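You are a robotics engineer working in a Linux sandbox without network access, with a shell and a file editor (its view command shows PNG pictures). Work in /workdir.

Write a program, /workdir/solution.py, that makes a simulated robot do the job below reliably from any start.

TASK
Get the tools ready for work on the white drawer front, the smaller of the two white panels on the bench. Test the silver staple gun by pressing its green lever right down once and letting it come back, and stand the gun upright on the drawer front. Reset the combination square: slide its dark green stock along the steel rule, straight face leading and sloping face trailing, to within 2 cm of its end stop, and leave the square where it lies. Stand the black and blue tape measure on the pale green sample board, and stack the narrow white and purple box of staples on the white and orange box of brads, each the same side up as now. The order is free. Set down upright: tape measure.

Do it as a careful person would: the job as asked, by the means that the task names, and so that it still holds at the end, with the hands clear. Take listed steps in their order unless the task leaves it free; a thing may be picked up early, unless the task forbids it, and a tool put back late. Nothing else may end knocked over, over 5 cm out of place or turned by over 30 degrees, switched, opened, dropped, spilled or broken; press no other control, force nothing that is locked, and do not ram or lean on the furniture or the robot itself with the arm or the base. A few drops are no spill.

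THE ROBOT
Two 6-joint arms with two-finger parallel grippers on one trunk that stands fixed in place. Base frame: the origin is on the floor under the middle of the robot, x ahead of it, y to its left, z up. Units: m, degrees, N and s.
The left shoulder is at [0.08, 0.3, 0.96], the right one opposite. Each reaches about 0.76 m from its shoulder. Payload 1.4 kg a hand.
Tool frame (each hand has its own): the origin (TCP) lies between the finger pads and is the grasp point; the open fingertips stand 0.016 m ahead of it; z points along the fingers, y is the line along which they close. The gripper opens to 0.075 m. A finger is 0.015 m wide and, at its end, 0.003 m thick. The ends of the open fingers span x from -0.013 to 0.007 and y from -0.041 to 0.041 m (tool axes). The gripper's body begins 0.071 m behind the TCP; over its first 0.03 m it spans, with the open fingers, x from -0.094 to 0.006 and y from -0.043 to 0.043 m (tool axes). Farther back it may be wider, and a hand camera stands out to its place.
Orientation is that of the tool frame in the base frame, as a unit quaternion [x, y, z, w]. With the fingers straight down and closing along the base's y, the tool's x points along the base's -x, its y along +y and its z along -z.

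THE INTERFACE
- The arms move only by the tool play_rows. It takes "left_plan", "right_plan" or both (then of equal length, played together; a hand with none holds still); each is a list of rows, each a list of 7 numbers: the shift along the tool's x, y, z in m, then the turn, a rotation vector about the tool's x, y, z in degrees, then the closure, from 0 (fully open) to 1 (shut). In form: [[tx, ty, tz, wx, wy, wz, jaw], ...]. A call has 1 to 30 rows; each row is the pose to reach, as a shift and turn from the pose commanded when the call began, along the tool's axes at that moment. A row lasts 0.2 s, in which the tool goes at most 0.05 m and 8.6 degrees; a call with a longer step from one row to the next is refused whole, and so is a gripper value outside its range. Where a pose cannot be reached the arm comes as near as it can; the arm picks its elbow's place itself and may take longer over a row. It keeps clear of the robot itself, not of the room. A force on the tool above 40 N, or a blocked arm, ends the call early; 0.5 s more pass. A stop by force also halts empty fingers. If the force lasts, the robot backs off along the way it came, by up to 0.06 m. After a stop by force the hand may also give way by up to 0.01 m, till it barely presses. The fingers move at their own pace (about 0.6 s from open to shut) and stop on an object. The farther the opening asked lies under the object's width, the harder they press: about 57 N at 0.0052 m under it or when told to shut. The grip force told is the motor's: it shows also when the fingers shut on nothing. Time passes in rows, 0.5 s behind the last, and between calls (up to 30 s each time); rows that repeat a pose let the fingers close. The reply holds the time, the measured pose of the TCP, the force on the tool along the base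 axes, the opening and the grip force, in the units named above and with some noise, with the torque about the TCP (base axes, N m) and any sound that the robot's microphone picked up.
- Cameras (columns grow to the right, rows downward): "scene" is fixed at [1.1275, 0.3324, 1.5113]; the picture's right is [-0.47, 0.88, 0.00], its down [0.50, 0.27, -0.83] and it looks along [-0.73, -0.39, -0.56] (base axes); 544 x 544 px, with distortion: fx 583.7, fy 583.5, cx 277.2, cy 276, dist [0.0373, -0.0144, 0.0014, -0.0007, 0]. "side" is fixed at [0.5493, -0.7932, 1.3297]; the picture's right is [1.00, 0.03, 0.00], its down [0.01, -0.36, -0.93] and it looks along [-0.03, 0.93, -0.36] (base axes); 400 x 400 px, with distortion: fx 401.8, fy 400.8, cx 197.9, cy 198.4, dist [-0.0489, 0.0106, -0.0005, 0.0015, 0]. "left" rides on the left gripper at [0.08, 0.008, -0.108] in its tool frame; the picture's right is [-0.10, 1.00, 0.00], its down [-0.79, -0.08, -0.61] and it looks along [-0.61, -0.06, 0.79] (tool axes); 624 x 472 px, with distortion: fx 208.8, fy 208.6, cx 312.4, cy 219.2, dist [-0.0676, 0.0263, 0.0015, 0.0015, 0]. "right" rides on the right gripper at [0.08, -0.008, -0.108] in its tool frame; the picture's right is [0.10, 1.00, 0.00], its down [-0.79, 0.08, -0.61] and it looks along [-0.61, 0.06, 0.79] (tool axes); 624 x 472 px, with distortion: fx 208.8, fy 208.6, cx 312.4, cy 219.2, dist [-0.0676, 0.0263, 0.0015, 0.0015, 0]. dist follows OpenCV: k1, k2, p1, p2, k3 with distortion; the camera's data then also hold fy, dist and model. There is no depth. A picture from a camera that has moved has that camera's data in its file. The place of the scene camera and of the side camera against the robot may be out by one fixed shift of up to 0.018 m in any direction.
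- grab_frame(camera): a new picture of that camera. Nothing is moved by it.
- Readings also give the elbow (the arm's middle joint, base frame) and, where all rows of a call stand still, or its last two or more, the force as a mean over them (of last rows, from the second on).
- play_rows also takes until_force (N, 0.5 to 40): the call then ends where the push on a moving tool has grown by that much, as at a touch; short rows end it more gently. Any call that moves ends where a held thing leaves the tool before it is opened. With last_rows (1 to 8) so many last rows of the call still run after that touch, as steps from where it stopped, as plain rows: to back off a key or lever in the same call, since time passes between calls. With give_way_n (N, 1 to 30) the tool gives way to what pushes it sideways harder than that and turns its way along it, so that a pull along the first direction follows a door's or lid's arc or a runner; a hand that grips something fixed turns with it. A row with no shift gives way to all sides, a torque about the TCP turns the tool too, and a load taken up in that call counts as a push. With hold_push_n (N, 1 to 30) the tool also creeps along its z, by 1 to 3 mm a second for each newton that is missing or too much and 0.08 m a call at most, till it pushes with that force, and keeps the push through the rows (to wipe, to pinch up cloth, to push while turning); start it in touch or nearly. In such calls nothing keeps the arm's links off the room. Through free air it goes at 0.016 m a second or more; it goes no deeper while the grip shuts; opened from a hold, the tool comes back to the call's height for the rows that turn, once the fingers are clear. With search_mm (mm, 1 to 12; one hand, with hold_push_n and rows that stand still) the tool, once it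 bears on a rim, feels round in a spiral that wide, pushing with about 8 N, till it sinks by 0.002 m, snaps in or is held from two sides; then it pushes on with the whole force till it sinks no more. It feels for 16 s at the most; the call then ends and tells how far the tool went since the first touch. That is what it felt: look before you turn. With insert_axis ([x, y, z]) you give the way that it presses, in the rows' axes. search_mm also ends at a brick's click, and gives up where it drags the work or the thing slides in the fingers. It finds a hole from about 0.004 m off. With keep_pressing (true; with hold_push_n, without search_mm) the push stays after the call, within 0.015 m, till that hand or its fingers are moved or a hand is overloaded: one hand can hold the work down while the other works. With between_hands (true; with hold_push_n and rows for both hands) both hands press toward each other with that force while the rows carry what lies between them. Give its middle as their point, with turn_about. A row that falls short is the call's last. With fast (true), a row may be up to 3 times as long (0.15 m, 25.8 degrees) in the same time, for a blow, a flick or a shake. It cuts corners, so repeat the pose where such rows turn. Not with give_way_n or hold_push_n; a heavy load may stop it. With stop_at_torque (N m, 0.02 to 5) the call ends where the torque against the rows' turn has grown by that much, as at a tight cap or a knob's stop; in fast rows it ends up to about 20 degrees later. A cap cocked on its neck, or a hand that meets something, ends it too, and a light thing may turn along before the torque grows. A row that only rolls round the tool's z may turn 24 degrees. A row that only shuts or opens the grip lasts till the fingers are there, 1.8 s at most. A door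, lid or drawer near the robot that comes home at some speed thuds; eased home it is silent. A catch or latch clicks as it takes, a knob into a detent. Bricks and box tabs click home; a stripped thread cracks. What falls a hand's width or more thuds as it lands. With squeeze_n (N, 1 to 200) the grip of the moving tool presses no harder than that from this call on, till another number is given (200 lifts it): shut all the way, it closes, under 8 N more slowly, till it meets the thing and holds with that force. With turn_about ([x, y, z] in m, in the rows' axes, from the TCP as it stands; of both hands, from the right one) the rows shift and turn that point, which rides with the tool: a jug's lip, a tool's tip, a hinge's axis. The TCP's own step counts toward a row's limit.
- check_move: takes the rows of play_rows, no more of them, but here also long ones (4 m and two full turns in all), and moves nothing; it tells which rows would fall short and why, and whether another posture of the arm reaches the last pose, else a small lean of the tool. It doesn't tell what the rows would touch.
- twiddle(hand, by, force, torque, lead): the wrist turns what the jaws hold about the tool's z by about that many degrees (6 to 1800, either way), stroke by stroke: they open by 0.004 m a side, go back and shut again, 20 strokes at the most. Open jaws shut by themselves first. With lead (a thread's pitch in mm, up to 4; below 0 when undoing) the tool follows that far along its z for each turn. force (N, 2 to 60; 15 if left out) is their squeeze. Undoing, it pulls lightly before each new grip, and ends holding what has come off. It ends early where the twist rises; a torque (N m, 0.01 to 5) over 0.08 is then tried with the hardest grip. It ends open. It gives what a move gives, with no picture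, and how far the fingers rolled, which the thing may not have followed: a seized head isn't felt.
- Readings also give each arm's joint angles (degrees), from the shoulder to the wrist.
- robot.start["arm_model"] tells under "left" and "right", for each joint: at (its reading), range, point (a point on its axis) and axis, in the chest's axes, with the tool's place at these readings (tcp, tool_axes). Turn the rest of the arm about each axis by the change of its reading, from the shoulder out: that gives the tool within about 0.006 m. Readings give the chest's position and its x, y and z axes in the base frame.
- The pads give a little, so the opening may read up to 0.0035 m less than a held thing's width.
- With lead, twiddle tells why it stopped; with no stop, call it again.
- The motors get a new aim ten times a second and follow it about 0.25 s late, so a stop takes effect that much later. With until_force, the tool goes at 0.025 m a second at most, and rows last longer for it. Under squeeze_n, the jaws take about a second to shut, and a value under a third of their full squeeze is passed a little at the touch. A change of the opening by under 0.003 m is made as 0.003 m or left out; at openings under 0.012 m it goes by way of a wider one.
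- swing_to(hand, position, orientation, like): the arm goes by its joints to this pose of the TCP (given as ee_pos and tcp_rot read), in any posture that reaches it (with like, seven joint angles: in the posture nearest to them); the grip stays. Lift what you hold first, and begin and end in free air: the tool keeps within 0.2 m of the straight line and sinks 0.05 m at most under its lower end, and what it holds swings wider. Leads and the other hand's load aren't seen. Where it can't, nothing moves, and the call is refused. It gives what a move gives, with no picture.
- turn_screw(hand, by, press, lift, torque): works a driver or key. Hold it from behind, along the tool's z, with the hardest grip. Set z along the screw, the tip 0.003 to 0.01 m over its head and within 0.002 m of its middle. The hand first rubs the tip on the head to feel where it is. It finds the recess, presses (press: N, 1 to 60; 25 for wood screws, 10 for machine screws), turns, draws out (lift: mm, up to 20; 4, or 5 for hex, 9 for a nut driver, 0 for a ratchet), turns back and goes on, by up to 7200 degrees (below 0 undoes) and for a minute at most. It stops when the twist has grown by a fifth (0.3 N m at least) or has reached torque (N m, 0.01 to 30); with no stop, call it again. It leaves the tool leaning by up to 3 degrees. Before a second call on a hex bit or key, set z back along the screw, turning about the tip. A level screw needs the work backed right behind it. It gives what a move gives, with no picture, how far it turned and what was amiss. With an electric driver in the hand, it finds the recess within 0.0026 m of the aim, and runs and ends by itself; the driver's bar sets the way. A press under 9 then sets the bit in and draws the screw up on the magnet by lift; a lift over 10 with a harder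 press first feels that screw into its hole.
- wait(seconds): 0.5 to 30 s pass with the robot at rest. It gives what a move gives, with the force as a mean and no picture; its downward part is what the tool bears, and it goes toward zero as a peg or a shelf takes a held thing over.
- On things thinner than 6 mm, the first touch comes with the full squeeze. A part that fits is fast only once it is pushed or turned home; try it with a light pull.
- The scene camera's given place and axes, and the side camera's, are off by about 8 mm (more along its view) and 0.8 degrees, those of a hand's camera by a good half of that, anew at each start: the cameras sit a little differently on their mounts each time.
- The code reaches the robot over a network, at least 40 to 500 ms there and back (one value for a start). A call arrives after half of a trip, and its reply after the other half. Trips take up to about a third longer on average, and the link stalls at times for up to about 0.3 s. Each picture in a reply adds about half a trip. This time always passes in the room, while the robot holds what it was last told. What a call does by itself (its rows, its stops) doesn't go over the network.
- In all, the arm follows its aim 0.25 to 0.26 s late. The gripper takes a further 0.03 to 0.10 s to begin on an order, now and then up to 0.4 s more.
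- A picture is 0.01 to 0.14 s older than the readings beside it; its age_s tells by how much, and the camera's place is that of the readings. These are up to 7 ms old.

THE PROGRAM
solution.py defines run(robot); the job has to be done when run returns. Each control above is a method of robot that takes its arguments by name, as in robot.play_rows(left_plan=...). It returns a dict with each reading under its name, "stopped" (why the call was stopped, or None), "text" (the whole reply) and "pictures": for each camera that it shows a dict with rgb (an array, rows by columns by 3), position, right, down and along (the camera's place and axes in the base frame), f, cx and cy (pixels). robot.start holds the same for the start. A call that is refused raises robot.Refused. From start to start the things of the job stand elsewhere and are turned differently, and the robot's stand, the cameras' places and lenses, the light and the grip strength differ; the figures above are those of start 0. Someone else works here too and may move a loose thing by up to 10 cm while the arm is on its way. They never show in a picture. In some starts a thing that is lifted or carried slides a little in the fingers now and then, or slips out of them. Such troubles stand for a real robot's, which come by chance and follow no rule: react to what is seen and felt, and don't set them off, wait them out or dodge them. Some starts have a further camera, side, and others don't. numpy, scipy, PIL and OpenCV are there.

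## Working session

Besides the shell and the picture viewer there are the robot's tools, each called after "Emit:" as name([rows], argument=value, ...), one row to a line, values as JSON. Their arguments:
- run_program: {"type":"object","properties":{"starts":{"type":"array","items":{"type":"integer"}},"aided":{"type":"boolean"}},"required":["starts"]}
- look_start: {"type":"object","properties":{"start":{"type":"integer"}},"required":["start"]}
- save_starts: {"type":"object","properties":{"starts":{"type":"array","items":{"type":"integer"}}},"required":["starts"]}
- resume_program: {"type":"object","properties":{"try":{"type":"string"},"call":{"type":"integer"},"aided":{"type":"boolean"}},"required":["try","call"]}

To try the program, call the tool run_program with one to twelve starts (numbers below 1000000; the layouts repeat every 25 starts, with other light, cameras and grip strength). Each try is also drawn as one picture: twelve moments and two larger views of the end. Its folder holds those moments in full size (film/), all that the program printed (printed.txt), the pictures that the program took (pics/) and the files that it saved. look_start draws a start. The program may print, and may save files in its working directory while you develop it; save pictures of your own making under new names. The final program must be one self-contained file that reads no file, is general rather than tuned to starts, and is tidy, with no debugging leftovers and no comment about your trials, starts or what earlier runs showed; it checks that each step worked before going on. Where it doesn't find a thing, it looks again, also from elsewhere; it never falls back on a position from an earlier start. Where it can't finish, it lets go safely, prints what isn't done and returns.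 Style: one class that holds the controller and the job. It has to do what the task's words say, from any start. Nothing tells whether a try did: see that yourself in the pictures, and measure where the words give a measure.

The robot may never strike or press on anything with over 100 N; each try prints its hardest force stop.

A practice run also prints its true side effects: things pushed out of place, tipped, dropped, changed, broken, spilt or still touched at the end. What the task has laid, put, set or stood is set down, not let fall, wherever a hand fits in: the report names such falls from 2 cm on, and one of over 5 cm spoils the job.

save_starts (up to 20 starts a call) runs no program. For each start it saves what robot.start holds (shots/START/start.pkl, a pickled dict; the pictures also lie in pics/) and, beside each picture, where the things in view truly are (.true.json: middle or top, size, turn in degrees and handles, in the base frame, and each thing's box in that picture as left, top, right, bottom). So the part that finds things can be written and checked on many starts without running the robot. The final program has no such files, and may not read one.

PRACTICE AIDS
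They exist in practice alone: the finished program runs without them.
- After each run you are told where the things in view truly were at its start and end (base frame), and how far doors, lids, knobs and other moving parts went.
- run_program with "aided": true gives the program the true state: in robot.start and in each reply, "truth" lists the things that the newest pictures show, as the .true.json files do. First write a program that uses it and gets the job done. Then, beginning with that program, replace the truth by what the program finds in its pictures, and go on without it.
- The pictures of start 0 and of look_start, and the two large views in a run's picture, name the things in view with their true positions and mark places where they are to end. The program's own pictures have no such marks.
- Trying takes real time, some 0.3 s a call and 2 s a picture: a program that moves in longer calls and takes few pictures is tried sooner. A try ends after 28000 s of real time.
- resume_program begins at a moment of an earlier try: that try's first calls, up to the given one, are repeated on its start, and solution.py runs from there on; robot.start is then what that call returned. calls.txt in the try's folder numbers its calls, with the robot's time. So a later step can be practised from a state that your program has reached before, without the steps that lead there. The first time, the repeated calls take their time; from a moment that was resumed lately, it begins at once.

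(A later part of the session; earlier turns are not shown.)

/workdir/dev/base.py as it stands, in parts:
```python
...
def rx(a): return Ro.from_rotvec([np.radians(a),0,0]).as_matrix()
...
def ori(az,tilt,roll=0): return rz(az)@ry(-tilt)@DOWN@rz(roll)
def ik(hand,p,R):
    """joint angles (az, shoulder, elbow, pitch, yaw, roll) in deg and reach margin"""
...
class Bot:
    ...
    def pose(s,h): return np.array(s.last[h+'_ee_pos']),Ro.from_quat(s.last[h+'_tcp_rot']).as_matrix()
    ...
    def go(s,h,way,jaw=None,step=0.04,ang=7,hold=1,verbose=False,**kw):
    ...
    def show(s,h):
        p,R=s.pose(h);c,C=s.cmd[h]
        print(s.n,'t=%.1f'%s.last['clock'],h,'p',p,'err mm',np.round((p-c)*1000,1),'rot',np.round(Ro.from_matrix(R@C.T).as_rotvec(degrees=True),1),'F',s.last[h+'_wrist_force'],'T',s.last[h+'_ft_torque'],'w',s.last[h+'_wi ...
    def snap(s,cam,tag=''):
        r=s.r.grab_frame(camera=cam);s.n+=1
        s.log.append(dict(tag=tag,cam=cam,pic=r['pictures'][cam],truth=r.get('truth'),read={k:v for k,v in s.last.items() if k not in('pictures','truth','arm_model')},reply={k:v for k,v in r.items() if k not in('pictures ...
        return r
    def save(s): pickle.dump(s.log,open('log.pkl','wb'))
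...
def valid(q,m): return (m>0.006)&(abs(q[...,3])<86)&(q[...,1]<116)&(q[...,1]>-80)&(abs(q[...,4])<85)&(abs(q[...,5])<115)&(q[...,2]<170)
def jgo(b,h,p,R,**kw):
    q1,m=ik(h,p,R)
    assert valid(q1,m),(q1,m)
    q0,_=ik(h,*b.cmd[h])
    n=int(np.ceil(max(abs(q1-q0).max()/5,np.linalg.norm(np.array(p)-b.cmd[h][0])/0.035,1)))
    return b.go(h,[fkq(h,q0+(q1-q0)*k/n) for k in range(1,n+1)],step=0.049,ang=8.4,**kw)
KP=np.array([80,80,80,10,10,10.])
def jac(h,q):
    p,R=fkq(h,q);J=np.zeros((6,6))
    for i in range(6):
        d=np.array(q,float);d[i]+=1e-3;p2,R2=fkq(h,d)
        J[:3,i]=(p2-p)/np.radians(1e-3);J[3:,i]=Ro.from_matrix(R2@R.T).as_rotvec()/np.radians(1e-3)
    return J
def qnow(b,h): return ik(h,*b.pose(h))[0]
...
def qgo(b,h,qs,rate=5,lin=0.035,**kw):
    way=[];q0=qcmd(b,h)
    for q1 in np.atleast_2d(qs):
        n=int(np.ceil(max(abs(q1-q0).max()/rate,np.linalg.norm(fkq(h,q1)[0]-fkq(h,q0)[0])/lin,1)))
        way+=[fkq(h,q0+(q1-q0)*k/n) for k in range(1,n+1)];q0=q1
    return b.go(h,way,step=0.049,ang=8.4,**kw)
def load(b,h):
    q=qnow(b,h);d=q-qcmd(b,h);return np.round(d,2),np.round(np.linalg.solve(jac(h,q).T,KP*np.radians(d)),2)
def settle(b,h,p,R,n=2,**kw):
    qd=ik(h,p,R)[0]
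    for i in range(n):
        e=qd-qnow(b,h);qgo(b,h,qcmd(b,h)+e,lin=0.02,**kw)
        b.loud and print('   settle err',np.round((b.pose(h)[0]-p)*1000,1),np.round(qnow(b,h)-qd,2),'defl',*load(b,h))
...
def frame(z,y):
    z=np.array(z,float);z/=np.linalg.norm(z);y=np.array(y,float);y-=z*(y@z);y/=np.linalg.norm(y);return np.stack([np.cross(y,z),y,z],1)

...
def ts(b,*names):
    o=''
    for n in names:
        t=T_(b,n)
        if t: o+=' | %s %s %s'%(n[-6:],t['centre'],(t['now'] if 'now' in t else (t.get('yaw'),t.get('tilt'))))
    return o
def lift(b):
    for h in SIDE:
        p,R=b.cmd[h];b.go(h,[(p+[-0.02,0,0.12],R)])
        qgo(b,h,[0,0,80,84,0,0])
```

Emit:
run_program(starts=[0], aided=true)

```text
start 0: the program ran to its end; ended at 38 s after 25 calls; force stops 0; side effects: none; picture: runs/007_start0/film.png
truly, at the start (base frame, m): staple gun lever middle [0.53, -0.125, 0.985], turned to -0.0 degrees (shut 0.0, open 18.0); staple gun middle [0.53, -0.1, 0.942], turned -90.0 degrees; drawer front middle [0.719, 0.062, 0.889], turned -86.0 degrees; tape measure middle [0.43, -0.04, 0.913], turned -90.0 degrees; painted sample board middle [0.53, -0.135, 0.886], turned -90.0 degrees; square stock middle [0.559, 0.141, 0.888], slid to 0.08 (shut 0.0, open 0.18); staple box middle [0.458, 0.066, 0.892], turned -98.0 degrees; brad box middle [0.43, -0.16, 0.895], turned -90.0 degrees; combination square middle [0.52, 0.13, 0.881], turned -90.0 degrees; lamp lead connector middle [0.675, -0.295, 0.884], turned -90.0 degrees; lamp lead middle [0.68, -0.355, 0.883]; cross-head screwdriver middle [0.52, -0.695, 0.895], turned -90.0 degrees; lamp lead middle [0.68, -0.505, 0.883]
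truly, at the end (base frame, m): staple gun lever middle [0.534, -0.122, 0.985], turned to -0.0 degrees (shut 0.0, open 18.0); staple gun middle [0.536, -0.097, 0.942], turned -96.0 degrees; drawer front middle [0.719, 0.062, 0.889], turned -86.0 degrees; tape measure middle [0.43, -0.04, 0.913], turned -90.0 degrees; painted sample board middle [0.53, -0.135, 0.886], turned -90.0 degrees; square stock middle [0.559, 0.141, 0.888], slid to 0.08 (shut 0.0, open 0.18); staple box middle [0.458, 0.066, 0.892], turned -98.0 degrees; brad box middle [0.43, -0.16, 0.895], turned -90.0 degrees; lamp lead connector middle [0.675, -0.295, 0.884], turned -90.0 degrees; lamp lead middle [0.68, -0.355, 0.883]; impact driver direction switch middle [0.744, -0.336, 1.122], turned to -24.0 degrees (shut -24.0, open 24.0); combination square middle [0.52, 0.13, 0.881], turned -90.0 degrees; impact driver middle [0.771, -0.332, 1.023], turned 10.0 degrees; impact driver battery middle [0.78, -0.33, 0.905], turned 10.0 degrees; impact driver battery left release key middle [0.802, -0.287, 0.906], turned to -0.0 degrees (shut 0.0, open 8.0); impact driver trigger middle [0.809, -0.325, 1.04], slid to -0.0 (shut 0.0, open 0.008)
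truly, parts that move: staple gun lever turns from 0 (shut) to 18 (open) degrees: -0 at the start, -0 to 18 on the way, -0 at the end; square stock slides from 0 (shut) to 180 (open) mm: 80 at the start, 80 to 80 on the way, 80 at the end; impact driver direction switch turns from -24 (shut) to 24 (open) degrees: -24 at the start, -24 to -24 on the way, -24 at the end; impact driver battery left release key turns from 0 (shut) to 8 (open) degrees: -0 at the start, -0 to -0 on the way, -0 at the end; impact driver trigger slides from 0 (shut) to 8 (open) mm: -0 at the start, -0 to -0 on the way, -0 at the end
[0.528, -0.1, 0.942] (-90.0, 3)
15 F 22 moved [ -7.   -0.6 -31.5] [ 0.19 -6.85 -4.31 -6.1   5.44  1.24] [1.6, -0.8, 21.4]  |  lever [0.526, -0.124, 0.972] 12.0 | le gun [0.528, -0.1, 0.942] (-90.0, 3)
16 F 25 moved [ -7.1   1.  -38.8] [ 0.08 -7.86 -5.36 -6.85  7.3   1.25] [2.6, 0.2, 24.3]  |  lever [0.526, -0.123, 0.969] 14.9 | le gun [0.528, -0.1, 0.942] (-90.0, 3)
17 F 27 moved [ -8.1   1.8 -45.8] [ 0.08 -8.68 -5.65 -7.5   8.29  1.33] [1.2, -0.1, 26.4]  |  lever [0.525, -0.122, 0.968] 16.0 | le gun [0.527, -0.1, 0.943] (-90.0, 3)
   !! heard: thud
18 F 29 moved [ -8.    2.7 -50.2] [ 0.1  -9.7  -5.97 -8.33  9.25  1.66] [-2.2, 0.0, 29.2]  |  lever [0.526, -0.122, 0.966] 17.7 | le gun [0.527, -0.1, 0.943] (-90.0, 3)
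19 F 30 moved [ -5.1   2.6 -52.6] [  0.02 -10.1   -6.35  -9.07   9.7    2.41] [0.8, 0.0, 32.0]  |  lever [0.53, -0.122, 0.965] 18.0 | le gun [0.53, -0.1, 0.942] (-90.0, 0)
   !! stopped in row 2 (right hand): the arm was blocked; the commanded pose is now the measured one
20 F 31 moved [  3.2   4.1 -13.6] [0. 0. 0. 0. 0. 0.] [-7.9, -3.5, 9.5]  |  lever [0.536, -0.122, 0.981] 3.6 | le gun [0.538, -0.097, 0.942] (-94.0, 0)
 |  lever [0.534, -0.122, 0.985] -0.0 | le gun [0.536, -0.097, 0.942] (-96.0, 0)
clock: 35.5
left_ee_pos: [0.3351, 0.2998, 1.0834]
left_tcp_rot: [0.002, 0.99, 0.001, 0.141]
left_wrist_force: [-0.6, 0.5, -0.3]
left_ft_torque: [-0.02, -0.01, -0.03]
left_width: 0.075
left_grip_force: 0.0
left_joint angles: [0.1, -0.1, 0.0, 79.8, 84.0, 90.0, -0.2]
left_elbow: [0.08, 0.2999, 1.224]
right_ee_pos: [0.5273, -0.18, 1.021]
right_tcp_rot: [0.702, 0.704, 0.075, 0.074]
right_wrist_force: [-12.9, -2.7, -7.0]
right_ft_torque: [0.03, -0.04, 0.05]
right_width: 0.075
right_grip_force: 0.1
right_joint angles: [9.9, 40.1, 0.0, 41.8, 86.2, 92.0, 99.5]
right_elbow: [0.247, -0.267, 1.1621]
chest position: [-0.0, 0.0, 0.9602]
chest axes: [[1.0, 0.0, 0.0], [0.0, 1.0, 0.0], [0.0, 0.0, 1.0]]
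stops so far: 1
22 t=35.5 right p [ 0.5273 -0.18    1.021 ] err mm [-1.1 -1.   1.2] rot [ 0.3 -0.1 -0.2] F [-12.9, -2.7, -7.0] T [0.03, -0.04, 0.05] w 0.075 0.1 q [9.9, 40.1, 0.0, 41.8, 86.2, 92.0, 99.5]
23 t=36.6 right p [ 0.5281 -0.1798  1.0218] err mm [-0.3 -0.8  2. ] rot [ 0.3 -0.2 -0.2] F [-5.9, -0.5, -4.0] T [0.08, -0.01, -0.04] w 0.075 0.0 q [9.9, 40.2, 0.0, 41.5, 86.3, 92.0, 99.5]
24 t=38.0 right p [ 0.4798 -0.1794  1.0165] err mm [ 1.4 -0.4 -3.3] rot [0.1 0.6 0.2] F [9.5, 1.3, 4.4] T [0.05, 0.07, 0.08] w 0.075 0.2 q [11.1, 25.7, 0.0, 65.7, 77.4, 92.1, 100.3]
```

```bash
cd /workdir; head -12 runs/007_start0/printed.txt | cut -c1-200; cat dev/summ.py; cat > dev/e6.py <<'E'
def run(robot):
    b=Bot(robot);lift(b);h='right'
    for tilt,roll,x,hold in ((8,0,0.47,1),(45,0,0.50,1),(45,90,0.50,1),(45,0,0.5,6)):
        R=ori(-8,tilt,roll);p=np.array([x,-0.37,0.893])
        jgo(b,h,p+[0,0,0.04],R,jaw=1)
        settle(b,h,p,R,2)
        qd=qnow(b,h);print('tilt',tilt,roll,qd.round(1))
        for F in (np.arange(14,44,2) if tilt<20 else np.arange(4,44,1.)):
            qc=qd+np.degrees(jac(h,qd).T@[0,0,-F,0,0,0]/KP)
            old=b.cmd[h]
            qgo(b,h,qc,lin=0.02,hold=hold)
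            if b.last['stopped']:print(' stop at',F,(qd-qc).round(1));break
            print(F,np.round((b.pose(h)[0]-p)*1000,1),load(b,h)[0].round(1),round(1000*np.linalg.norm(b.pose(h)[0]-b.cmd[h][0])),b.last[h+'_wrist_force'][2])
        b.last=robot.swing_to(hand=h,position=list(p+[0,0,0.05]),orientation=list(Ro.from_matrix(R).as_quat()),like=b.last[h+'_joint angles']);b.cmd[h]=(p+[0,0,.05],R)
E
cat dev/base.py dev/e6.py > solution.py; python - <<'E'
import sys;sys.path.insert(0,'/workdir/dev')
import json,glob
for s in range(25):
    T={}
    for f in glob.glob(f'/workdir/shots/{s}/pics/*.true.json'):
        for t in json.load(open(f))['things']:T[t['name']]=t
    g=lambda n:(T[n]['centre'][:2],T[n].get('yaw')) if n in T else None
    print(s,*[g(n) for n in('staple gun','tape measure','staple box','brad box','drawer front')])
E
```

```text
tilt 12 (array([10.156 , 37.3013, 55.0042, 75.8773, -2.101 , 99.9385]), np.float64(0.03305964636240677))
11 t=18.1 right p [ 0.5284 -0.179   0.9898] err mm [-0.9 -1.  -3.2] rot [-0.2  0.4  0.4] F [2.9, 0.3, 1.6] T [-0.04, 0.04, 0.12] w 0.0229 57.4 q [10.1, 37.2, 0.0, 54.0, 77.0, 92.2, 99.5]
12 F 8 moved [-1.5 -1.6 -4.2] [ 0.1  -2.2  -1.82 -2.1   0.97  0.16] [-5.6, -0.5, 4.3]  |  lever [0.529, -0.125, 0.984] 1.2 | le gun [0.529, -0.1, 0.942] (-90.0, 1)
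13 F 14 moved [ -4.1  -1.9 -14.1] [ 0.19 -4.   -2.38 -4.02  2.27  0.76] [4.0, 1.4, 13.2]  |  lever [0.527, -0.125, 0.979] 5.5 | le gun [0.528, -0.1, 0.942] (-90.0, 2)
14 F 18 moved [ -5.3  -1.4 -22.6] [ 0.17 -5.66 -3.09 -5.36  3.84  0.98] [2.2, 1.6, 17.7]  |  lever [0.526, -0.124, 0.975] 9.1 | le gun [0.528, -0.1, 0.942] (-90.0, 3)
15 F 22 moved [ -7.   -0.6 -31.5] [ 0.19 -6.85 -4.31 -6.1   5.44  1.24] [1.6, -0.8, 21.4]  |  lever [0.526, -0.124, 0.972] 12.0 | le gun [0.528, -0.1, 0.942] (-90.0, 3)
16 F 25 moved [ -7.1   1.  -38.8] [ 0.08 -7.86 -5.36 -6.85  7.3   1.25] [2.6, 0.2, 24.3]  |  lever [0.526, -0.123, 0.969] 14.9 | le gun [0.528, -0.1, 0.942] (-90.0, 3)
17 F 27 moved [ -8.1   1.8 -45.8] [ 0.08 -8.68 -5.65 -7.5   8.29  1.33] [1.2, -0.1, 26.4]  |  lever [0.525, -0.122, 0.968] 16.0 | le gun [0.527, -0.1, 0.943] (-90.0, 3)
   !! heard: thud
18 F 29 moved [ -8.    2.7 -50.2] [ 0.1  -9.7  -5.97 -8.33  9.25  1.66] [-2.2, 0.0, 29.2]  |  lever [0.526, -0.122, 0.966] 17.7 | le gun [0.527, -0.1, 0.943] (-90.0, 3)
19 F 30 moved [ -5.1   2.6 -52.6] [  0.02 -10.1   -6.35  -9.07   9.7    2.41] [0.8, 0.0, 32.0]  |  lever [0.53, -0.122, 0.965] 18.0 | le gun [0.53, -0.1, 0.942] (-90.0, 0)
   !! stopped in row 2 (right hand): the arm was blocked; the commanded pose is now the measured one
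import pickle, json, glob, numpy as np
def truth(s):
    T={}
    for f in glob.glob(f'/workdir/shots/{s}/pics/*.true.json'):
        for t in json.load(open(f))['things']:
            T.setdefault(t['name'],t)
    return T
if __name__=='__main__':
  for s in range(40):
    d=pickle.load(open(f'/workdir/shots/{s}/start.pkl','rb'))
    T=truth(s)
    print('==',s, list(d['pictures']), 'L',d['left_ee_pos'],'chest',d['chest position'], 'scene',d['pictures']['scene']['position'], d['pictures']['scene']['f'], d['pictures']['scene']['rgb'].shape)
    for n in ['staple gun','staple gun lever','drawer front','tape measure','painted sample board','combination square','square stock','staple box','brad box']:
        t=T.get(n)
        if t is None: print('  missing',n); continue
        print('  ',n,t['centre'],t.get('size',''),t.get('yaw',''),t.get('foot_top_z',''),t.get('axis',''),t.get('now',''),t.get('shut_open',''), t.get('handles',''), t.get('pivot',''))
    print('   others',[ (n,T[n]['centre']) for n in T if n not in ['staple gun','staple gun lever','drawer front','tape measure','painted sample board','combination square','square stock','staple box','brad box']])
0 ([0.53, -0.1], -90.0) ([0.43, -0.04], -90.0) ([0.458, 0.066], -98.0) ([0.43, -0.16], -90.0) ([0.719, 0.062], -86.0)
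1 ([0.53, -0.15], -90.0) ([0.43, -0.09], -90.0) ([0.441, 0.035], -71.0) ([0.43, -0.21], -90.0) ([0.717, -0.038], 88.0)
2 ([0.53, -0.15], -90.0) ([0.43, -0.09], -90.0) ([0.448, 0.014], 119.0) ([0.43, -0.21], -90.0) ([0.7, 0.0], -90.0)
3 ([0.58, -0.2], -90.0) ([0.485, -0.096], 92.0) ([0.497, 0.0], 14.0) ([0.48, -0.26], -90.0) ([0.75, -0.05], -90.0)
4 ([0.58, -0.2], -90.0) ([0.48, -0.14], -90.0) ([0.506, 0.1], -52.0) ([0.48, -0.26], -90.0) ([0.75, -0.05], -90.0)
5 ([0.53, -0.1], -90.0) ([0.419, -0.055], 82.0) ([0.451, 0.101], 172.0) ([0.43, -0.16], -90.0) ([0.718, 0.06], 93.0)
6 ([0.53, -0.15], -90.0) ([0.417, -0.084], -84.0) ([0.444, 0.044], 95.0) ([0.43, -0.21], -90.0) ([0.7, 0.0], -90.0)
7 ([0.58, -0.15], -90.0) ([0.466, -0.075], 85.0) ([0.512, 0.029], 105.0) ([0.48, -0.21], -90.0) ([0.748, -0.012], 91.0)
8 ([0.53, -0.15], -90.0) ([0.443, -0.004], 127.0) ([0.454, 0.109], -132.0) ([0.42, -0.218], 88.0) ([0.7, 0.0], -90.0)
9 ([0.53, -0.1], -90.0) ([0.415, -0.06], 89.0) ([0.483, 0.123], 86.0) ([0.43, -0.16], -90.0) ([0.716, -0.018], 92.0)
10 ([0.53, -0.15], -90.0) ([0.424, -0.111], 71.0) ([0.438, 0.074], 86.0) ([0.43, -0.21], -90.0) ([0.7, 0.0], -90.0)
11 ([0.53, -0.2], -90.0) ([0.43, -0.14], -90.0) ([0.446, 0.008], 113.0) ([0.43, -0.26], -90.0) ([0.7, -0.05], -90.0)
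12 ([0.53, -0.1], -90.0) ([0.43, -0.04], -90.0) ([0.43, 0.165], -111.0) ([0.43, -0.16], -90.0) ([0.7, 0.05], -90.0)
13 ([0.53, -0.2], -90.0) ([0.43, -0.14], -90.0) ([0.451, 0.011], -174.0) ([0.43, -0.26], -90.0) ([0.714, -0.078], 90.0)
14 ([0.53, -0.15], -90.0) ([0.423, -0.11], 85.0) ([0.442, 0.096], -68.0) ([0.43, -0.21], -90.0) ([0.717, -0.008], -83.0)
15 ([0.53, -0.2], -90.0) ([0.43, -0.14], -90.0) ([0.446, 0.056], 169.0) ([0.43, -0.26], -90.0) ([0.695, -0.13], 89.0)
16 ([0.53, -0.15], -90.0) ([0.43, -0.09], -90.0) ([0.477, 0.063], 101.0) ([0.43, -0.21], -90.0) ([0.7, 0.0], -90.0)
17 ([0.53, -0.15], -90.0) ([0.417, -0.041], -91.0) ([0.471, 0.139], -94.0) ([0.43, -0.21], -90.0) ([0.7, 0.0], -90.0)
18 ([0.53, -0.15], -90.0) ([0.421, 0.045], 81.0) ([0.476, 0.076], -91.0) ([0.43, -0.21], -90.0) ([0.7, 0.0], -90.0)
19 ([0.58, -0.2], -90.0) ([0.478, -0.085], -9.0) ([0.504, 0.028], 79.0) ([0.48, -0.26], -90.0) ([0.75, -0.05], -90.0)
20 ([0.58, -0.15], -90.0) ([0.486, -0.027], -168.0) ([0.489, 0.05], 22.0) ([0.48, -0.21], -90.0) ([0.75, 0.0], -90.0)
21 ([0.53, -0.1], -90.0) ([0.421, -0.011], 97.0) ([0.443, 0.094], -24.0) ([0.43, -0.16], -90.0) ([0.7, 0.05], -90.0)
22 ([0.53, -0.1], -90.0) ([0.43, -0.04], -90.0) ([0.444, 0.141], 60.0) ([0.43, -0.16], -90.0) ([0.715, 0.013], -86.0)
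23 ([0.53, -0.15], -90.0) ([0.43, -0.09], -90.0) ([0.469, 0.029], -93.0) ([0.43, -0.21], -90.0) ([0.698, -0.012], 89.0)
24 ([0.53, -0.2], -90.0) ([0.429, -0.131], -101.0) ([0.454, -0.001], -133.0) ([0.43, -0.26], -90.0) ([0.7, -0.05], -90.0)
```

Emit:
run_program(starts=[0], aided=true)

```text
start 0: the program ran to its end; ended at 118 s after 77 calls; force stops 0; side effects: none; picture: runs/008_start0/film.png
truly, at the start (base frame, m): staple gun lever middle [0.53, -0.125, 0.985], turned to -0.0 degrees (shut 0.0, open 18.0); staple gun middle [0.53, -0.1, 0.942], turned -90.0 degrees; drawer front middle [0.719, 0.062, 0.889], turned -86.0 degrees; tape measure middle [0.43, -0.04, 0.913], turned -90.0 degrees; painted sample board middle [0.53, -0.135, 0.886], turned -90.0 degrees; square stock middle [0.559, 0.141, 0.888], slid to 0.08 (shut 0.0, open 0.18); staple box middle [0.458, 0.066, 0.892], turned -98.0 degrees; brad box middle [0.43, -0.16, 0.895], turned -90.0 degrees; combination square middle [0.52, 0.13, 0.881], turned -90.0 degrees; lamp lead connector middle [0.675, -0.295, 0.884], turned -90.0 degrees; lamp lead middle [0.68, -0.355, 0.883]; cross-head screwdriver middle [0.52, -0.695, 0.895], turned -90.0 degrees; lamp lead middle [0.68, -0.505, 0.883]
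truly, at the end (base frame, m): staple gun lever middle [0.53, -0.125, 0.985], turned to -0.0 degrees (shut 0.0, open 18.0); staple gun middle [0.53, -0.1, 0.942], turned -90.0 degrees; drawer front middle [0.719, 0.062, 0.889], turned -86.0 degrees; tape measure middle [0.43, -0.04, 0.913], turned -90.0 degrees; painted sample board middle [0.53, -0.135, 0.886], turned -90.0 degrees; square stock middle [0.559, 0.141, 0.888], slid to 0.08 (shut 0.0, open 0.18); staple box middle [0.458, 0.066, 0.892], turned -98.0 degrees; brad box middle [0.43, -0.16, 0.895], turned -90.0 degrees; lamp lead middle [0.68, -0.355, 0.883]; lamp lead splice middle [0.68, -0.43, 0.883], turned -90.0 degrees; lamp lead connector middle [0.675, -0.295, 0.884], turned -90.0 degrees; lamp lead middle [0.68, -0.505, 0.883]; lamp lead connector middle [0.675, -0.565, 0.884], turned -90.0 degrees; cross-head screwdriver middle [0.52, -0.695, 0.895], turned -90.0 degrees; impact driver battery middle [0.78, -0.33, 0.905], turned 10.0 degrees; impact driver middle [0.771, -0.332, 1.023], turned 10.0 degrees
truly, parts that move: staple gun lever turns from 0 (shut) to 18 (open) degrees: -0 at the start, -0 to -0 on the way, -0 at the end; square stock slides from 0 (shut) to 180 (open) mm: 80 at the start, 80 to 80 on the way, 80 at the end; impact driver direction switch turns from -24 (shut) to 24 (open) degrees: -24 at the start, -24 to -24 on the way, -24 at the end; impact driver battery left release key turns from 0 (shut) to 8 (open) degrees: -0 at the start, -0 to -0 on the way, -0 at the end
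] 89 11.9
14.0 [-3.6  1.6 -3.1] [  0.   -4.2  -3.2 -11.    0.    0.1] 95 13.2
15.0 [-3.8  1.3 -3.4] [ -0.1  -4.5  -3.2 -12.    0.2   0.1] 102 13.5
16.0 [-4.   0.7 -3.5] [ -0.1  -4.7  -3.7 -12.4   0.1   0.1] 109 14.5
17.0 [-4.2  0.5 -3.7] [ -0.2  -5.   -3.9 -13.2   0.3   0.1] 115 15.5
   !! stopped in row 2 (right hand): the arm was blocked (hand on something outside); the commanded pose is now the measured one
 stop at 18.0 [  0.   -5.5  -4.6 -14.4   0.2   0. ]
tilt 45 90 [-17.1  13.2 128.4  -6.1   6.5  83.7]
4.0 [-3.2  0.8 -4.8] [ 0.  -1.  -0.9 -3.1  0.9  0.6] 27 3.7
5.0 [-3.4  0.8 -5. ] [ 0.  -1.3 -1.1 -4.2  1.2  0.6] 35 3.3
6.0 [-3.6 -0.2 -5.3] [-0.1 -1.6 -1.4 -5.   1.4  0.8] 43 5.9
7.0 [-3.6  0.2 -5.6] [-0.  -1.8 -1.8 -5.7  1.6  0.9] 50 5.7
8.0 [-3.7  0.8 -5.9] [ 0.1 -2.1 -1.9 -6.7  1.8  1.2] 58 7.7
9.0 [-3.7  1.6 -6.3] [ 0.2 -2.4 -2.2 -7.6  2.   1.5] 66 7.2
10.0 [-4.2  1.4 -6.8] [ 0.2 -2.7 -2.2 -8.8  2.1  1.4] 73 8.3
11.0 [-4.8  1.2 -7.6] [ 0.1 -3.  -2.3 -9.8  2.5  1.6] 80 10.1
12.0 [-5.2  0.8 -7.9] [  0.   -3.2  -2.9 -10.2   2.7   1.6] 87 10.1
13.0 [-5.4  1.1 -8.3] [  0.1  -3.5  -3.  -11.2   3.    1.8] 94 11.7
14.0 [-5.6  0.6 -8.4] [ -0.   -3.8  -3.4 -11.9   3.2   1.9] 102 12.8
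   !! stopped in row 2 (right hand): the arm was blocked (hand on something outside); the commanded pose is now the measured one
 stop at 15.0 [  0.   -4.5  -3.9 -13.8   3.8   2.7]
tilt 45 0 [ -9.3  14.3 118.3   2.1   1.   -1.1]
4.0 [-0.1 -0.1  0.2] [ 0.  -1.2 -0.9 -3.2  0.   0. ] 29 4.0
5.0 [-0.3  0.1 -0.1] [ 0.  -1.5 -1.2 -3.9 -0.   0. ] 36 4.3
6.0 [-0.4  0.  -0.3] [ 0.  -1.8 -1.5 -4.6  0.   0. ] 43 4.4
7.0 [-0.5 -0.3 -0.8] [-0.  -2.1 -1.7 -5.6  0.  -0. ] 50 6.2
8.0 [-0.6 -0.3 -1. ] [-0.  -2.3 -2.  -6.2  0.   0.1] 57 6.3
9.0 [-0.7  0.2 -1.3] [ 0.1 -2.6 -2.2 -7.1  0.   0. ] 63 9.2
10.0 [-1.1  0.1 -1.5] [ 0.  -3.  -2.3 -8.  -0.   0.1] 70 9.6
11.0 [-1.2 -0.1 -2.1] [-0.  -3.1 -2.8 -8.4  0.1  0.1] 77 9.8
12.0 [-1.6  0.2 -2.5] [ 0.  -3.5 -2.9 -9.4  0.1  0.1] 83 11.7
13.0 [-2.3  0.4 -2.7] [  0.1  -3.8  -3.1 -10.1  -0.    0.1] 89 12.2
14.0 [-2.7  0.3 -3. ] [ -0.   -4.2  -3.2 -11.    0.1   0.1] 96 12.6
15.0 [-2.9  0.  -3.3] [ -0.   -4.4  -3.7 -11.4   0.1   0.2] 103 13.0
16.0 [-2.9  0.4 -3.6] [  0.   -4.7  -3.8 -12.4   0.1   0.2] 109 15.3
17.0 [-2.9  0.4 -4.1] [  0.   -5.   -4.  -13.4   0.1   0.1] 116 15.4
   !! stopped in row 7 (right hand): the arm was blocked (hand on something outside); the commanded pose is now the measured one
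 stop at 18.0 [  0.   -5.5  -4.6 -14.4   0.1  -0. ]
```

```bash
cd /workdir; cat runs/008*/printed.txt | cut -c1-150
```

```text
tilt 8 0 [-9.6 36.5 74.6 60.3  0.3 -1.6]
14 [3.4 0.1 1.5] [ 0.1 -4.1 -2.   0.3  0.1 -0. ] 39 12.9
16 [3.2 0.2 1.1] [ 0.1 -4.7 -2.2  0.2 -0.   0.1] 44 13.5
18 [3.3 0.2 1. ] [ 0.1 -5.1 -2.8  0.5  0.1 -0. ] 50 17.0
20 [3.2 0.2 0.7] [ 0.1 -5.7 -3.   0.5  0.  -0. ] 55 18.4
22 [3.1 0.3 0.4] [ 0.1 -6.4 -3.1  0.3  0.1 -0. ] 61 20.5
24 [3.1 0.3 0.2] [ 0.1 -6.8 -3.6  0.6  0.  -0. ] 66 22.8
26 [ 2.1  0.1 -0.9] [ 0.  -7.2 -4.   0.8  0.   0. ] 70 24.2
28 [ 1.6  0.4 -1.7] [ 0.1 -7.6 -4.5  1.2 -0.   0.1] 75 25.1
30 [ 1.3  0.4 -2.8] [ 0.1 -8.3 -4.4  0.8 -0.  -0. ] 80 27.7
32 [ 0.7  0.7 -6.1] [ 0.1 -8.4 -4.7  0.9 -0.1  0.1] 82 29.1
34 [ 0.6  0.4 -6.5] [ 0.  -8.8 -5.1  1.1  0.   0. ] 87 30.0
36 [ 0.5  0.3 -6.5] [ 0.  -9.3 -5.6  1.4  0.   0. ] 93 31.6
38 [ 0.3  0.3 -6.7] [ 0.  -9.9 -5.9  1.4  0.   0. ] 98 32.8
40 [2.3 0.6 2.4] [  0.1 -11.4  -6.8   2.    0.1  -0. ] 113 6.0
42 [2.2 0.5 2.1] [  0.  -12.2  -6.9   1.8   0.1  -0. ] 118 8.3
tilt 45 0 [ -9.3  14.2 118.3   2.3   1.2  -0.7]
4.0 [-1.1  1.3  0. ] [ 0.  -1.3 -0.7 -3.4  0.   0. ] 28 1.7
5.0 [-1.3  1.  -0.1] [ 0.  -1.6 -0.9 -4.3 -0.1 -0. ] 35 3.5
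6.0 [-1.4  0.8 -0.4] [-0.1 -1.8 -1.3 -4.9  0.1 -0. ] 42 5.0
7.0 [-1.5  1.1 -0.8] [-0.  -2.1 -1.5 -5.8  0.1 -0. ] 49 6.6
8.0 [-1.5  0.5 -0.9] [-0.1 -2.4 -1.8 -6.6  0.1  0. ] 56 7.4
9.0 [-1.6  1.  -1.1] [-0.  -2.7 -2.1 -7.2  0.1  0.1] 63 9.0
10.0 [-1.9  0.8 -1.4] [-0.  -3.  -2.4 -7.9  0.1  0.1] 70 8.9
11.0 [-2.5  1.  -2.1] [-0.  -3.3 -2.4 -8.8  0.1 -0. ] 76 9.4
12.0 [-2.9  1.2 -2.6] [-0.1 -3.6 -2.6 -9.6  0.3 -0. ] 82 11.1
13.0 [-3.3  1.5 -2.9] [ -0.   -3.9  -2.9 -10.3   0.2  -0. ] 89 11.9
14.0 [-3.6  1.6 -3.1] [  0.   -4.2  -3.2 -11.    0.    0.1] 95 13.2
15.0 [-3.8  1.3 -3.4] [ -0.1  -4.5  -3.2 -12.    0.2   0.1] 102 13.5
16.0 [-4.   0.7 -3.5] [ -0.1  -4.7  -3.7 -12.4   0.1   0.1] 109 14.5
17.0 [-4.2  0.5 -3.7] [ -0.2  -5.   -3.9 -13.2   0.3   0.1] 115 15.5
   !! stopped in row 2 (right hand): the arm was blocked (hand on something outside); the commanded pose is now the measured one
 stop at 18.0 [  0.   -5.5  -4.6 -14.4   0.2   0. ]
tilt 45 90 [-17.1  13.2 128.4  -6.1   6.5  83.7]
4.0 [-3.2  0.8 -4.8] [ 0.  -1.  -0.9 -3.1  0.9  0.6] 27 3.7
5.0 [-3.4  0.8 -5. ] [ 0.  -1.3 -1.1 -4.2  1.2  0.6] 35 3.3
6.0 [-3.6 -0.2 -5.3] [-0.1 -1.6 -1.4 -5.   1.4  0.8] 43 5.9
7.0 [-3.6  0.2 -5.6] [-0.  -1.8 -1.8 -5.7  1.6  0.9] 50 5.7
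8.0 [-3.7  0.8 -5.9] [ 0.1 -2.1 -1.9 -6.7  1.8  1.2] 58 7.7
9.0 [-3.7  1.6 -6.3] [ 0.2 -2.4 -2.2 -7.6  2.   1.5] 66 7.2
10.0 [-4.2  1.4 -6.8] [ 0.2 -2.7 -2.2 -8.8  2.1  1.4] 73 8.3
11.0 [-4.8  1.2 -7.6] [ 0.1 -3.  -2.3 -9.8  2.5  1.6] 80 10.1
12.0 [-5.2  0.8 -7.9] [  0.   -3.2  -2.9 -10.2   2.7   1.6] 87 10.1
13.0 [-5.4  1.1 -8.3] [  0.1  -3.5  -3.  -11.2   3.    1.8] 94 11.7
14.0 [-5.6  0.6 -8.4] [ -0.   -3.8  -3.4 -11.9   3.2   1.9] 102 12.8
   !! stopped in row 2 (right hand): the arm was blocked (hand on something outside); the commanded pose is now the measured one
 stop at 15.0 [  0.   -4.5  -3.9 -13.8   3.8   2.7]
tilt 45 0 [ -9.3  14.3 118.3   2.1   1.   -1.1]
4.0 [-0.1 -0.1  0.2] [ 0.  -1.2 -0.9 -3.2  0.   0. ] 29 4.0
5.0 [-0.3  0.1 -0.1] [ 0.  -1.5 -1.2 -3.9 -0.   0. ] 36 4.3
6.0 [-0.4  0.  -0.3] [ 0.  -1.8 -1.5 -4.6  0.   0. ] 43 4.4
7.0 [-0.5 -0.3 -0.8] [-0.  -2.1 -1.7 -5.6  0.  -0. ] 50 6.2
8.0 [-0.6 -0.3 -1. ] [-0.  -2.3 -2.  -6.2  0.   0.1] 57 6.3
9.0 [-0.7  0.2 -1.3] [ 0.1 -2.6 -2.2 -7.1  0.   0. ] 63 9.2
10.0 [-1.1  0.1 -1.5] [ 0.  -3.  -2.3 -8.  -0.   0.1] 70 9.6
11.0 [-1.2 -0.1 -2.1] [-0.  -3.1 -2.8 -8.4  0.1  0.1] 77 9.8
12.0 [-1.6  0.2 -2.5] [ 0.  -3.5 -2.9 -9.4  0.1  0.1] 83 11.7
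13.0 [-2.3  0.4 -2.7] [  0.1  -3.8  -3.1 -10.1  -0.    0.1] 89 12.2
14.0 [-2.7  0.3 -3. ] [ -0.   -4.2  -3.2 -11.    0.1   0.1] 96 12.6
15.0 [-2.9  0.  -3.3] [ -0.   -4.4  -3.7 -11.4   0.1   0.2] 103 13.0
16.0 [-2.9  0.4 -3.6] [  0.   -4.7  -3.8 -12.4   0.1   0.2] 109 15.3
17.0 [-2.9  0.4 -4.1] [  0.   -5.   -4.  -13.4   0.1   0.1] 116 15.4
   !! stopped in row 7 (right hand): the arm was blocked (hand on something outside); the commanded pose is now the measured one
 stop at 18.0 [  0.   -5.5  -4.6 -14.4   0.1  -0. ]
```

```bash
cd /workdir; cat > dev/e6.py <<'E'
def run(robot):
    b=Bot(robot);lift(b);h='right'
    for tilt,roll,x,hold,lin in ((45,0,0.50,0,0.02),(45,0,0.50,4,0.02),(45,90,0.50,1,0.04),(25,90,0.56,1,0.02)):
        R=ori(-8,tilt,roll);p=np.array([x,-0.37,0.893])
        jgo(b,h,p+[0,0,0.04],R,jaw=1)
        settle(b,h,p,R,2)
        qd=qnow(b,h);print('tilt',tilt,roll,hold,qd.round(1))
        qF=lambda F:qd+np.degrees(jac(h,qd).T@[0,0,-F,0,0,0]/KP)
        qgo(b,h,qF(10))
        for F in (14,17,20,23,26,29,32,35):
            t0=b.last['clock']
            qgo(b,h,[qF(F)]*(1+hold)+[qF(10)],lin=lin,hold=0)
            print(F,(qd-qF(F)).round(1),np.round((b.pose(h)[0]-p)*1000,1),round(b.last['clock']-t0,1),b.last['stopped'] and b.last['stopped'][:20])
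            if b.last['stopped']:break
        b.last=robot.swing_to(hand=h,position=list(p+[0,0,0.05]),orientation=list(Ro.from_matrix(R).as_quat()),like=b.last[h+'_joint angles']);b.cmd[h]=(p+[0,0,.05],R)
    print('\n'*45)
E
cat dev/base.py dev/e6.py > solution.py
```

```text
(no output)
```

Emit:
run_program(starts=[0], aided=true)

```text
start 0: the program ran to its end; ended at 132 s after 56 calls; force stops 0; side effects: none; picture: runs/009_start0/film.png
truly, at the start (base frame, m): staple gun lever middle [0.53, -0.125, 0.985], turned to -0.0 degrees (shut 0.0, open 18.0); staple gun middle [0.53, -0.1, 0.942], turned -90.0 degrees; drawer front middle [0.719, 0.062, 0.889], turned -86.0 degrees; tape measure middle [0.43, -0.04, 0.913], turned -90.0 degrees; painted sample board middle [0.53, -0.135, 0.886], turned -90.0 degrees; square stock middle [0.559, 0.141, 0.888], slid to 0.08 (shut 0.0, open 0.18); staple box middle [0.458, 0.066, 0.892], turned -98.0 degrees; brad box middle [0.43, -0.16, 0.895], turned -90.0 degrees; combination square middle [0.52, 0.13, 0.881], turned -90.0 degrees; lamp lead connector middle [0.675, -0.295, 0.884], turned -90.0 degrees; lamp lead middle [0.68, -0.355, 0.883]; cross-head screwdriver middle [0.52, -0.695, 0.895], turned -90.0 degrees; lamp lead middle [0.68, -0.505, 0.883]
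truly, at the end (base frame, m): staple gun lever middle [0.53, -0.125, 0.985], turned to -0.0 degrees (shut 0.0, open 18.0); staple gun middle [0.53, -0.1, 0.942], turned -90.0 degrees; drawer front middle [0.719, 0.062, 0.889], turned -86.0 degrees; tape measure middle [0.43, -0.04, 0.913], turned -90.0 degrees; painted sample board middle [0.53, -0.135, 0.886], turned -90.0 degrees; square stock middle [0.559, 0.141, 0.888], slid to 0.08 (shut 0.0, open 0.18); staple box middle [0.458, 0.066, 0.892], turned -98.0 degrees; brad box middle [0.43, -0.16, 0.895], turned -90.0 degrees; lamp lead middle [0.68, -0.355, 0.883]; lamp lead splice middle [0.68, -0.43, 0.883], turned -90.0 degrees; lamp lead connector middle [0.675, -0.295, 0.884], turned -90.0 degrees; lamp lead middle [0.68, -0.505, 0.883]; impact driver battery middle [0.78, -0.33, 0.905], turned 10.0 degrees; lamp lead connector middle [0.675, -0.565, 0.884], turned -90.0 degrees; impact driver middle [0.771, -0.332, 1.023], turned 10.0 degrees; impact driver battery right release key middle [0.816, -0.363, 0.906], turned to -0.0 degrees (shut 0.0, open 8.0)
truly, parts that move: staple gun lever turns from 0 (shut) to 18 (open) degrees: -0 at the start, -0 to -0 on the way, -0 at the end; square stock slides from 0 (shut) to 180 (open) mm: 80 at the start, 80 to 80 on the way, 80 at the end; impact driver direction switch turns from -24 (shut) to 24 (open) degrees: -24 at the start, -24 to -24 on the way, -24 at the end; impact driver battery left release key turns from 0 (shut) to 8 (open) degrees: -0 at the start, -0 to -0 on the way, -0 at the end; impact driver battery right release key turns from 0 (shut) to 8 (open) degrees: -0 at the start, -0 to -0 on the way, -0 at the end
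18.    2.2   1.4  -0.9]
14 [  0.   -4.3  -3.6 -11.2   0.2   0. ] [-0.4 -0.7 -1.6] 1.5 None
17 [  0.   -5.2  -4.4 -13.6   0.2   0. ] [-0.1 -0.8 -1.5] 1.9 None
20 [  0.   -6.1  -5.2 -16.    0.3   0. ] [ 0.   0.3 -1.4] 2.3 None
23 [  0.   -7.   -5.9 -18.4   0.3   0. ] [ 0.  -0.2 -1.4] 2.7 None
26 [  0.   -8.   -6.7 -20.8   0.3   0. ] [-0.1 -0.8 -1.6] 3.2 None
29 [  0.   -8.9  -7.5 -23.2   0.4   0. ] [-0.2 -0.8 -1.7] 3.5 None
32 [  0.   -9.8  -8.3 -25.6   0.4   0. ] [ 0.1 -0.4 -1.7] 3.9 None
35 [  0.  -10.7  -9.  -28.    0.5   0.1] [ 0.   0.  -1.5] 4.4 None
tilt 45 0 4 [ -9.3  14.3 118.3   2.1   0.9  -1. ]
14 [  0.   -4.3  -3.6 -11.2   0.1  -0. ] [-1.2  0.2 -1.6] 2.4 None
17 [  0.   -5.2  -4.4 -13.6   0.1  -0. ] [-1.3 -0.9 -1.7] 2.7 None
20 [  0.   -6.1  -5.2 -16.    0.2  -0. ] [-1.1  0.2 -1.6] 3.1 None
23 [  0.   -7.   -5.9 -18.4   0.2  -0. ] [-1.  -1.  -1.6] 3.6 None
26 [  0.   -7.9  -6.7 -20.8   0.2  -0. ] [-1.   0.5 -1.8] 3.9 None
29 [  0.   -8.8  -7.5 -23.2   0.2  -0. ] [-1.4 -1.2 -1.6] 4.3 None
32 [  0.   -9.8  -8.3 -25.6   0.3  -0. ] [-1.2 -0.5 -1.5] 4.8 None
35 [  0.  -10.7  -9.  -28.    0.3  -0. ] [-1.1  0.  -1.5] 5.1 None
tilt 45 90 1 [-16.9  13.  128.8  -6.8   6.3  83.8]
14 [  0.   -4.2  -3.6 -13.    3.5   2.5] [-4.7  1.8 -6.8] 1.3 None
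17 [  0.   -5.1  -4.4 -15.8   4.2   3. ] [-4.6  2.2 -6.8] 1.8 None
20 [  0.   -6.   -5.2 -18.6   5.    3.6] [-4.7  3.1 -7.4] 1.7 None
23 [  0.   -6.9  -5.9 -21.4   5.7   4.1] [-4.8  2.1 -7.2] 2.2 None
26 [  0.   -7.8  -6.7 -24.2   6.5   4.7] [-4.5  1.8 -6.8] 2.5 None
29 [  0.   -8.7  -7.5 -27.    7.2   5.2] [-4.5  2.3 -6.8] 2.5 None
32 [  0.   -9.6  -8.3 -29.8   8.    5.7] [-5.1  1.3 -7.1] 2.9 None
35 [  0.  -10.5  -9.1 -32.6   8.7   6.3] [-5.5  0.9 -7.3] 2.9 None
tilt 25 90 1 [-13.7  33.1  86.7  35.3   2.1  85. ]
14 [ 0.  -4.8 -3.4 -7.8  3.6  1.5] [-1.3 -3.3 -2.7] 1.9 None
17 [ 0.  -5.9 -4.1 -9.4  4.4  1.8] [-1.5 -2.3 -2.8] 2.1 None
20 [  0.   -6.9  -4.9 -11.1   5.2   2.1] [-1.5 -1.4 -2.7] 2.5 None
23 [  0.   -8.   -5.6 -12.7   6.    2.4] [-1.5 -2.  -3. ] 2.9 None
26 [  0.   -9.   -6.3 -14.4   6.8   2.8] [-1.7 -2.1 -3.1] 2.9 None
29 [  0.  -10.   -7.  -16.1   7.5   3.1] [-1.6 -1.2 -3.2] 3.4 None
32 [  0.  -11.1  -7.8 -17.7   8.3   3.4] [-2.1 -2.4 -2.9] 3.7 None
   !! stopped in row 10 (right hand): the arm was blocked (hand on something outside); the commanded pose is now the measured one
35 [  0.  -12.1  -8.5 -19.4   9.1   3.7] [ 4.7 -1.7 -0.4] 2.6 stopped in row 10 (r
```

```bash
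cd /workdir; cat runs/009*/printed.txt | cut -c1-150 | grep .
```

```text
tilt 45 0 0 [ -9.5  14.6 118.    2.2   1.4  -0.9]
14 [  0.   -4.3  -3.6 -11.2   0.2   0. ] [-0.4 -0.7 -1.6] 1.5 None
17 [  0.   -5.2  -4.4 -13.6   0.2   0. ] [-0.1 -0.8 -1.5] 1.9 None
20 [  0.   -6.1  -5.2 -16.    0.3   0. ] [ 0.   0.3 -1.4] 2.3 None
23 [  0.   -7.   -5.9 -18.4   0.3   0. ] [ 0.  -0.2 -1.4] 2.7 None
26 [  0.   -8.   -6.7 -20.8   0.3   0. ] [-0.1 -0.8 -1.6] 3.2 None
29 [  0.   -8.9  -7.5 -23.2   0.4   0. ] [-0.2 -0.8 -1.7] 3.5 None
32 [  0.   -9.8  -8.3 -25.6   0.4   0. ] [ 0.1 -0.4 -1.7] 3.9 None
35 [  0.  -10.7  -9.  -28.    0.5   0.1] [ 0.   0.  -1.5] 4.4 None
tilt 45 0 4 [ -9.3  14.3 118.3   2.1   0.9  -1. ]
14 [  0.   -4.3  -3.6 -11.2   0.1  -0. ] [-1.2  0.2 -1.6] 2.4 None
17 [  0.   -5.2  -4.4 -13.6   0.1  -0. ] [-1.3 -0.9 -1.7] 2.7 None
20 [  0.   -6.1  -5.2 -16.    0.2  -0. ] [-1.1  0.2 -1.6] 3.1 None
23 [  0.   -7.   -5.9 -18.4   0.2  -0. ] [-1.  -1.  -1.6] 3.6 None
26 [  0.   -7.9  -6.7 -20.8   0.2  -0. ] [-1.   0.5 -1.8] 3.9 None
29 [  0.   -8.8  -7.5 -23.2   0.2  -0. ] [-1.4 -1.2 -1.6] 4.3 None
32 [  0.   -9.8  -8.3 -25.6   0.3  -0. ] [-1.2 -0.5 -1.5] 4.8 None
35 [  0.  -10.7  -9.  -28.    0.3  -0. ] [-1.1  0.  -1.5] 5.1 None
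tilt 45 90 1 [-16.9  13.  128.8  -6.8   6.3  83.8]
14 [  0.   -4.2  -3.6 -13.    3.5   2.5] [-4.7  1.8 -6.8] 1.3 None
17 [  0.   -5.1  -4.4 -15.8   4.2   3. ] [-4.6  2.2 -6.8] 1.8 None
20 [  0.   -6.   -5.2 -18.6   5.    3.6] [-4.7  3.1 -7.4] 1.7 None
23 [  0.   -6.9  -5.9 -21.4   5.7   4.1] [-4.8  2.1 -7.2] 2.2 None
26 [  0.   -7.8  -6.7 -24.2   6.5   4.7] [-4.5  1.8 -6.8] 2.5 None
29 [  0.   -8.7  -7.5 -27.    7.2   5.2] [-4.5  2.3 -6.8] 2.5 None
32 [  0.   -9.6  -8.3 -29.8   8.    5.7] [-5.1  1.3 -7.1] 2.9 None
35 [  0.  -10.5  -9.1 -32.6   8.7   6.3] [-5.5  0.9 -7.3] 2.9 None
tilt 25 90 1 [-13.7  33.1  86.7  35.3   2.1  85. ]
14 [ 0.  -4.8 -3.4 -7.8  3.6  1.5] [-1.3 -3.3 -2.7] 1.9 None
17 [ 0.  -5.9 -4.1 -9.4  4.4  1.8] [-1.5 -2.3 -2.8] 2.1 None
20 [  0.   -6.9  -4.9 -11.1   5.2   2.1] [-1.5 -1.4 -2.7] 2.5 None
23 [  0.   -8.   -5.6 -12.7   6.    2.4] [-1.5 -2.  -3. ] 2.9 None
26 [  0.   -9.   -6.3 -14.4   6.8   2.8] [-1.7 -2.1 -3.1] 2.9 None
29 [  0.  -10.   -7.  -16.1   7.5   3.1] [-1.6 -1.2 -3.2] 3.4 None
32 [  0.  -11.1  -7.8 -17.7   8.3   3.4] [-2.1 -2.4 -2.9] 3.7 None
   !! stopped in row 10 (right hand): the arm was blocked (hand on something outside); the commanded pose is now the measured one
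35 [  0.  -12.1  -8.5 -19.4   9.1   3.7] [ 4.7 -1.7 -0.4] 2.6 stopped in row 10 (r
```

```bash
cd /workdir; cat > dev/e7.py <<'E'
MODE='pinch'
def run(robot):
    b=Bot(robot);lift(b)
    T={t['name']:t for t in robot.start['truth']}
    h='right';L=0.118
    pv=np.array(T['staple gun lever']['pivot'])
    arc=lambda d:pv+L*np.array([0,-np.cos(np.radians(d)),-np.sin(np.radians(d))])
    up=0.006 if MODE=='pinch' else 0.021
    for a in range(6,50,1):
        R=frame([np.sin(np.radians(a)),0,-np.cos(np.radians(a))],[1,0,0])
        if valid(*ik(h,arc(0)+[0,0,up+0.012],R)):break
    print('tilt',a,ik(h,arc(0),R))
    R2=frame([np.sin(np.radians(a+10)),0,-np.cos(np.radians(a+10))],[1,0,0])
    tgt=arc(0)-R[:,2]*up/-R[2,2] if MODE=='pinch' else arc(0)+[0,0,0.007]-R[:,2]*0.016
    jgo(b,h,tgt+[0,0,0.035],R2,jaw=0 if MODE=='pinch' else 1);b.snap(h,'pre')
    settle(b,h,tgt,R,3);b.snap(h,'pinch')
    b.go(h,[b.cmd[h]],jaw=1,hold=4);b.snap(h,'pinched');b.show(h)
    p0,R0=b.pose(h);print(ts(b,'staple gun lever','staple gun'))
    def qF(F):
        drop=np.clip(2.1*(F-5.5),0,52)/1000;ang=18*drop/0.052
        pd=p0+arc(ang)-arc(0);pd[2]=p0[2]-drop;qd=ik(h,pd,rx(ang*0.5)@R0)[0]
        return qd+np.degrees(jac(h,qd).T@[0,0,-F,0,0,0]/KP)
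    def rep(F):print(b.n,'F',F,'moved',np.round((b.pose(h)[0]-p0)*1000,1),load(b,h)[0],b.last[h+'_wrist_force'],ts(b,'staple gun lever','staple gun'))
    for F in (8,13,17):
        qgo(b,h,qF(F),lin=0.015,hold=1);rep(F)
    qgo(b,h,[qF(F) for F in (21,25,29,33,33,33,33,29,25,21,17)],lin=0.03,hold=0);rep(33)
    if not b.last['stopped']:
        qgo(b,h,[qF(F) for F in (12,6,0)],lin=0.02,hold=1);rep(0)
    b.go(h,[b.cmd[h]],jaw=0,hold=4);rep(-1)
    b.last=robot.swing_to(hand=h,position=list(tgt+[0,0,0.035]),orientation=list(Ro.from_matrix(R2).as_quat()),like=b.last[h+'_joint angles']);b.cmd[h]=(tgt+[0,0,0.035],R2);rep(-2)
    b.save()
E
cat dev/base.py dev/e7.py > solution.py
```

```text
(no output)
```

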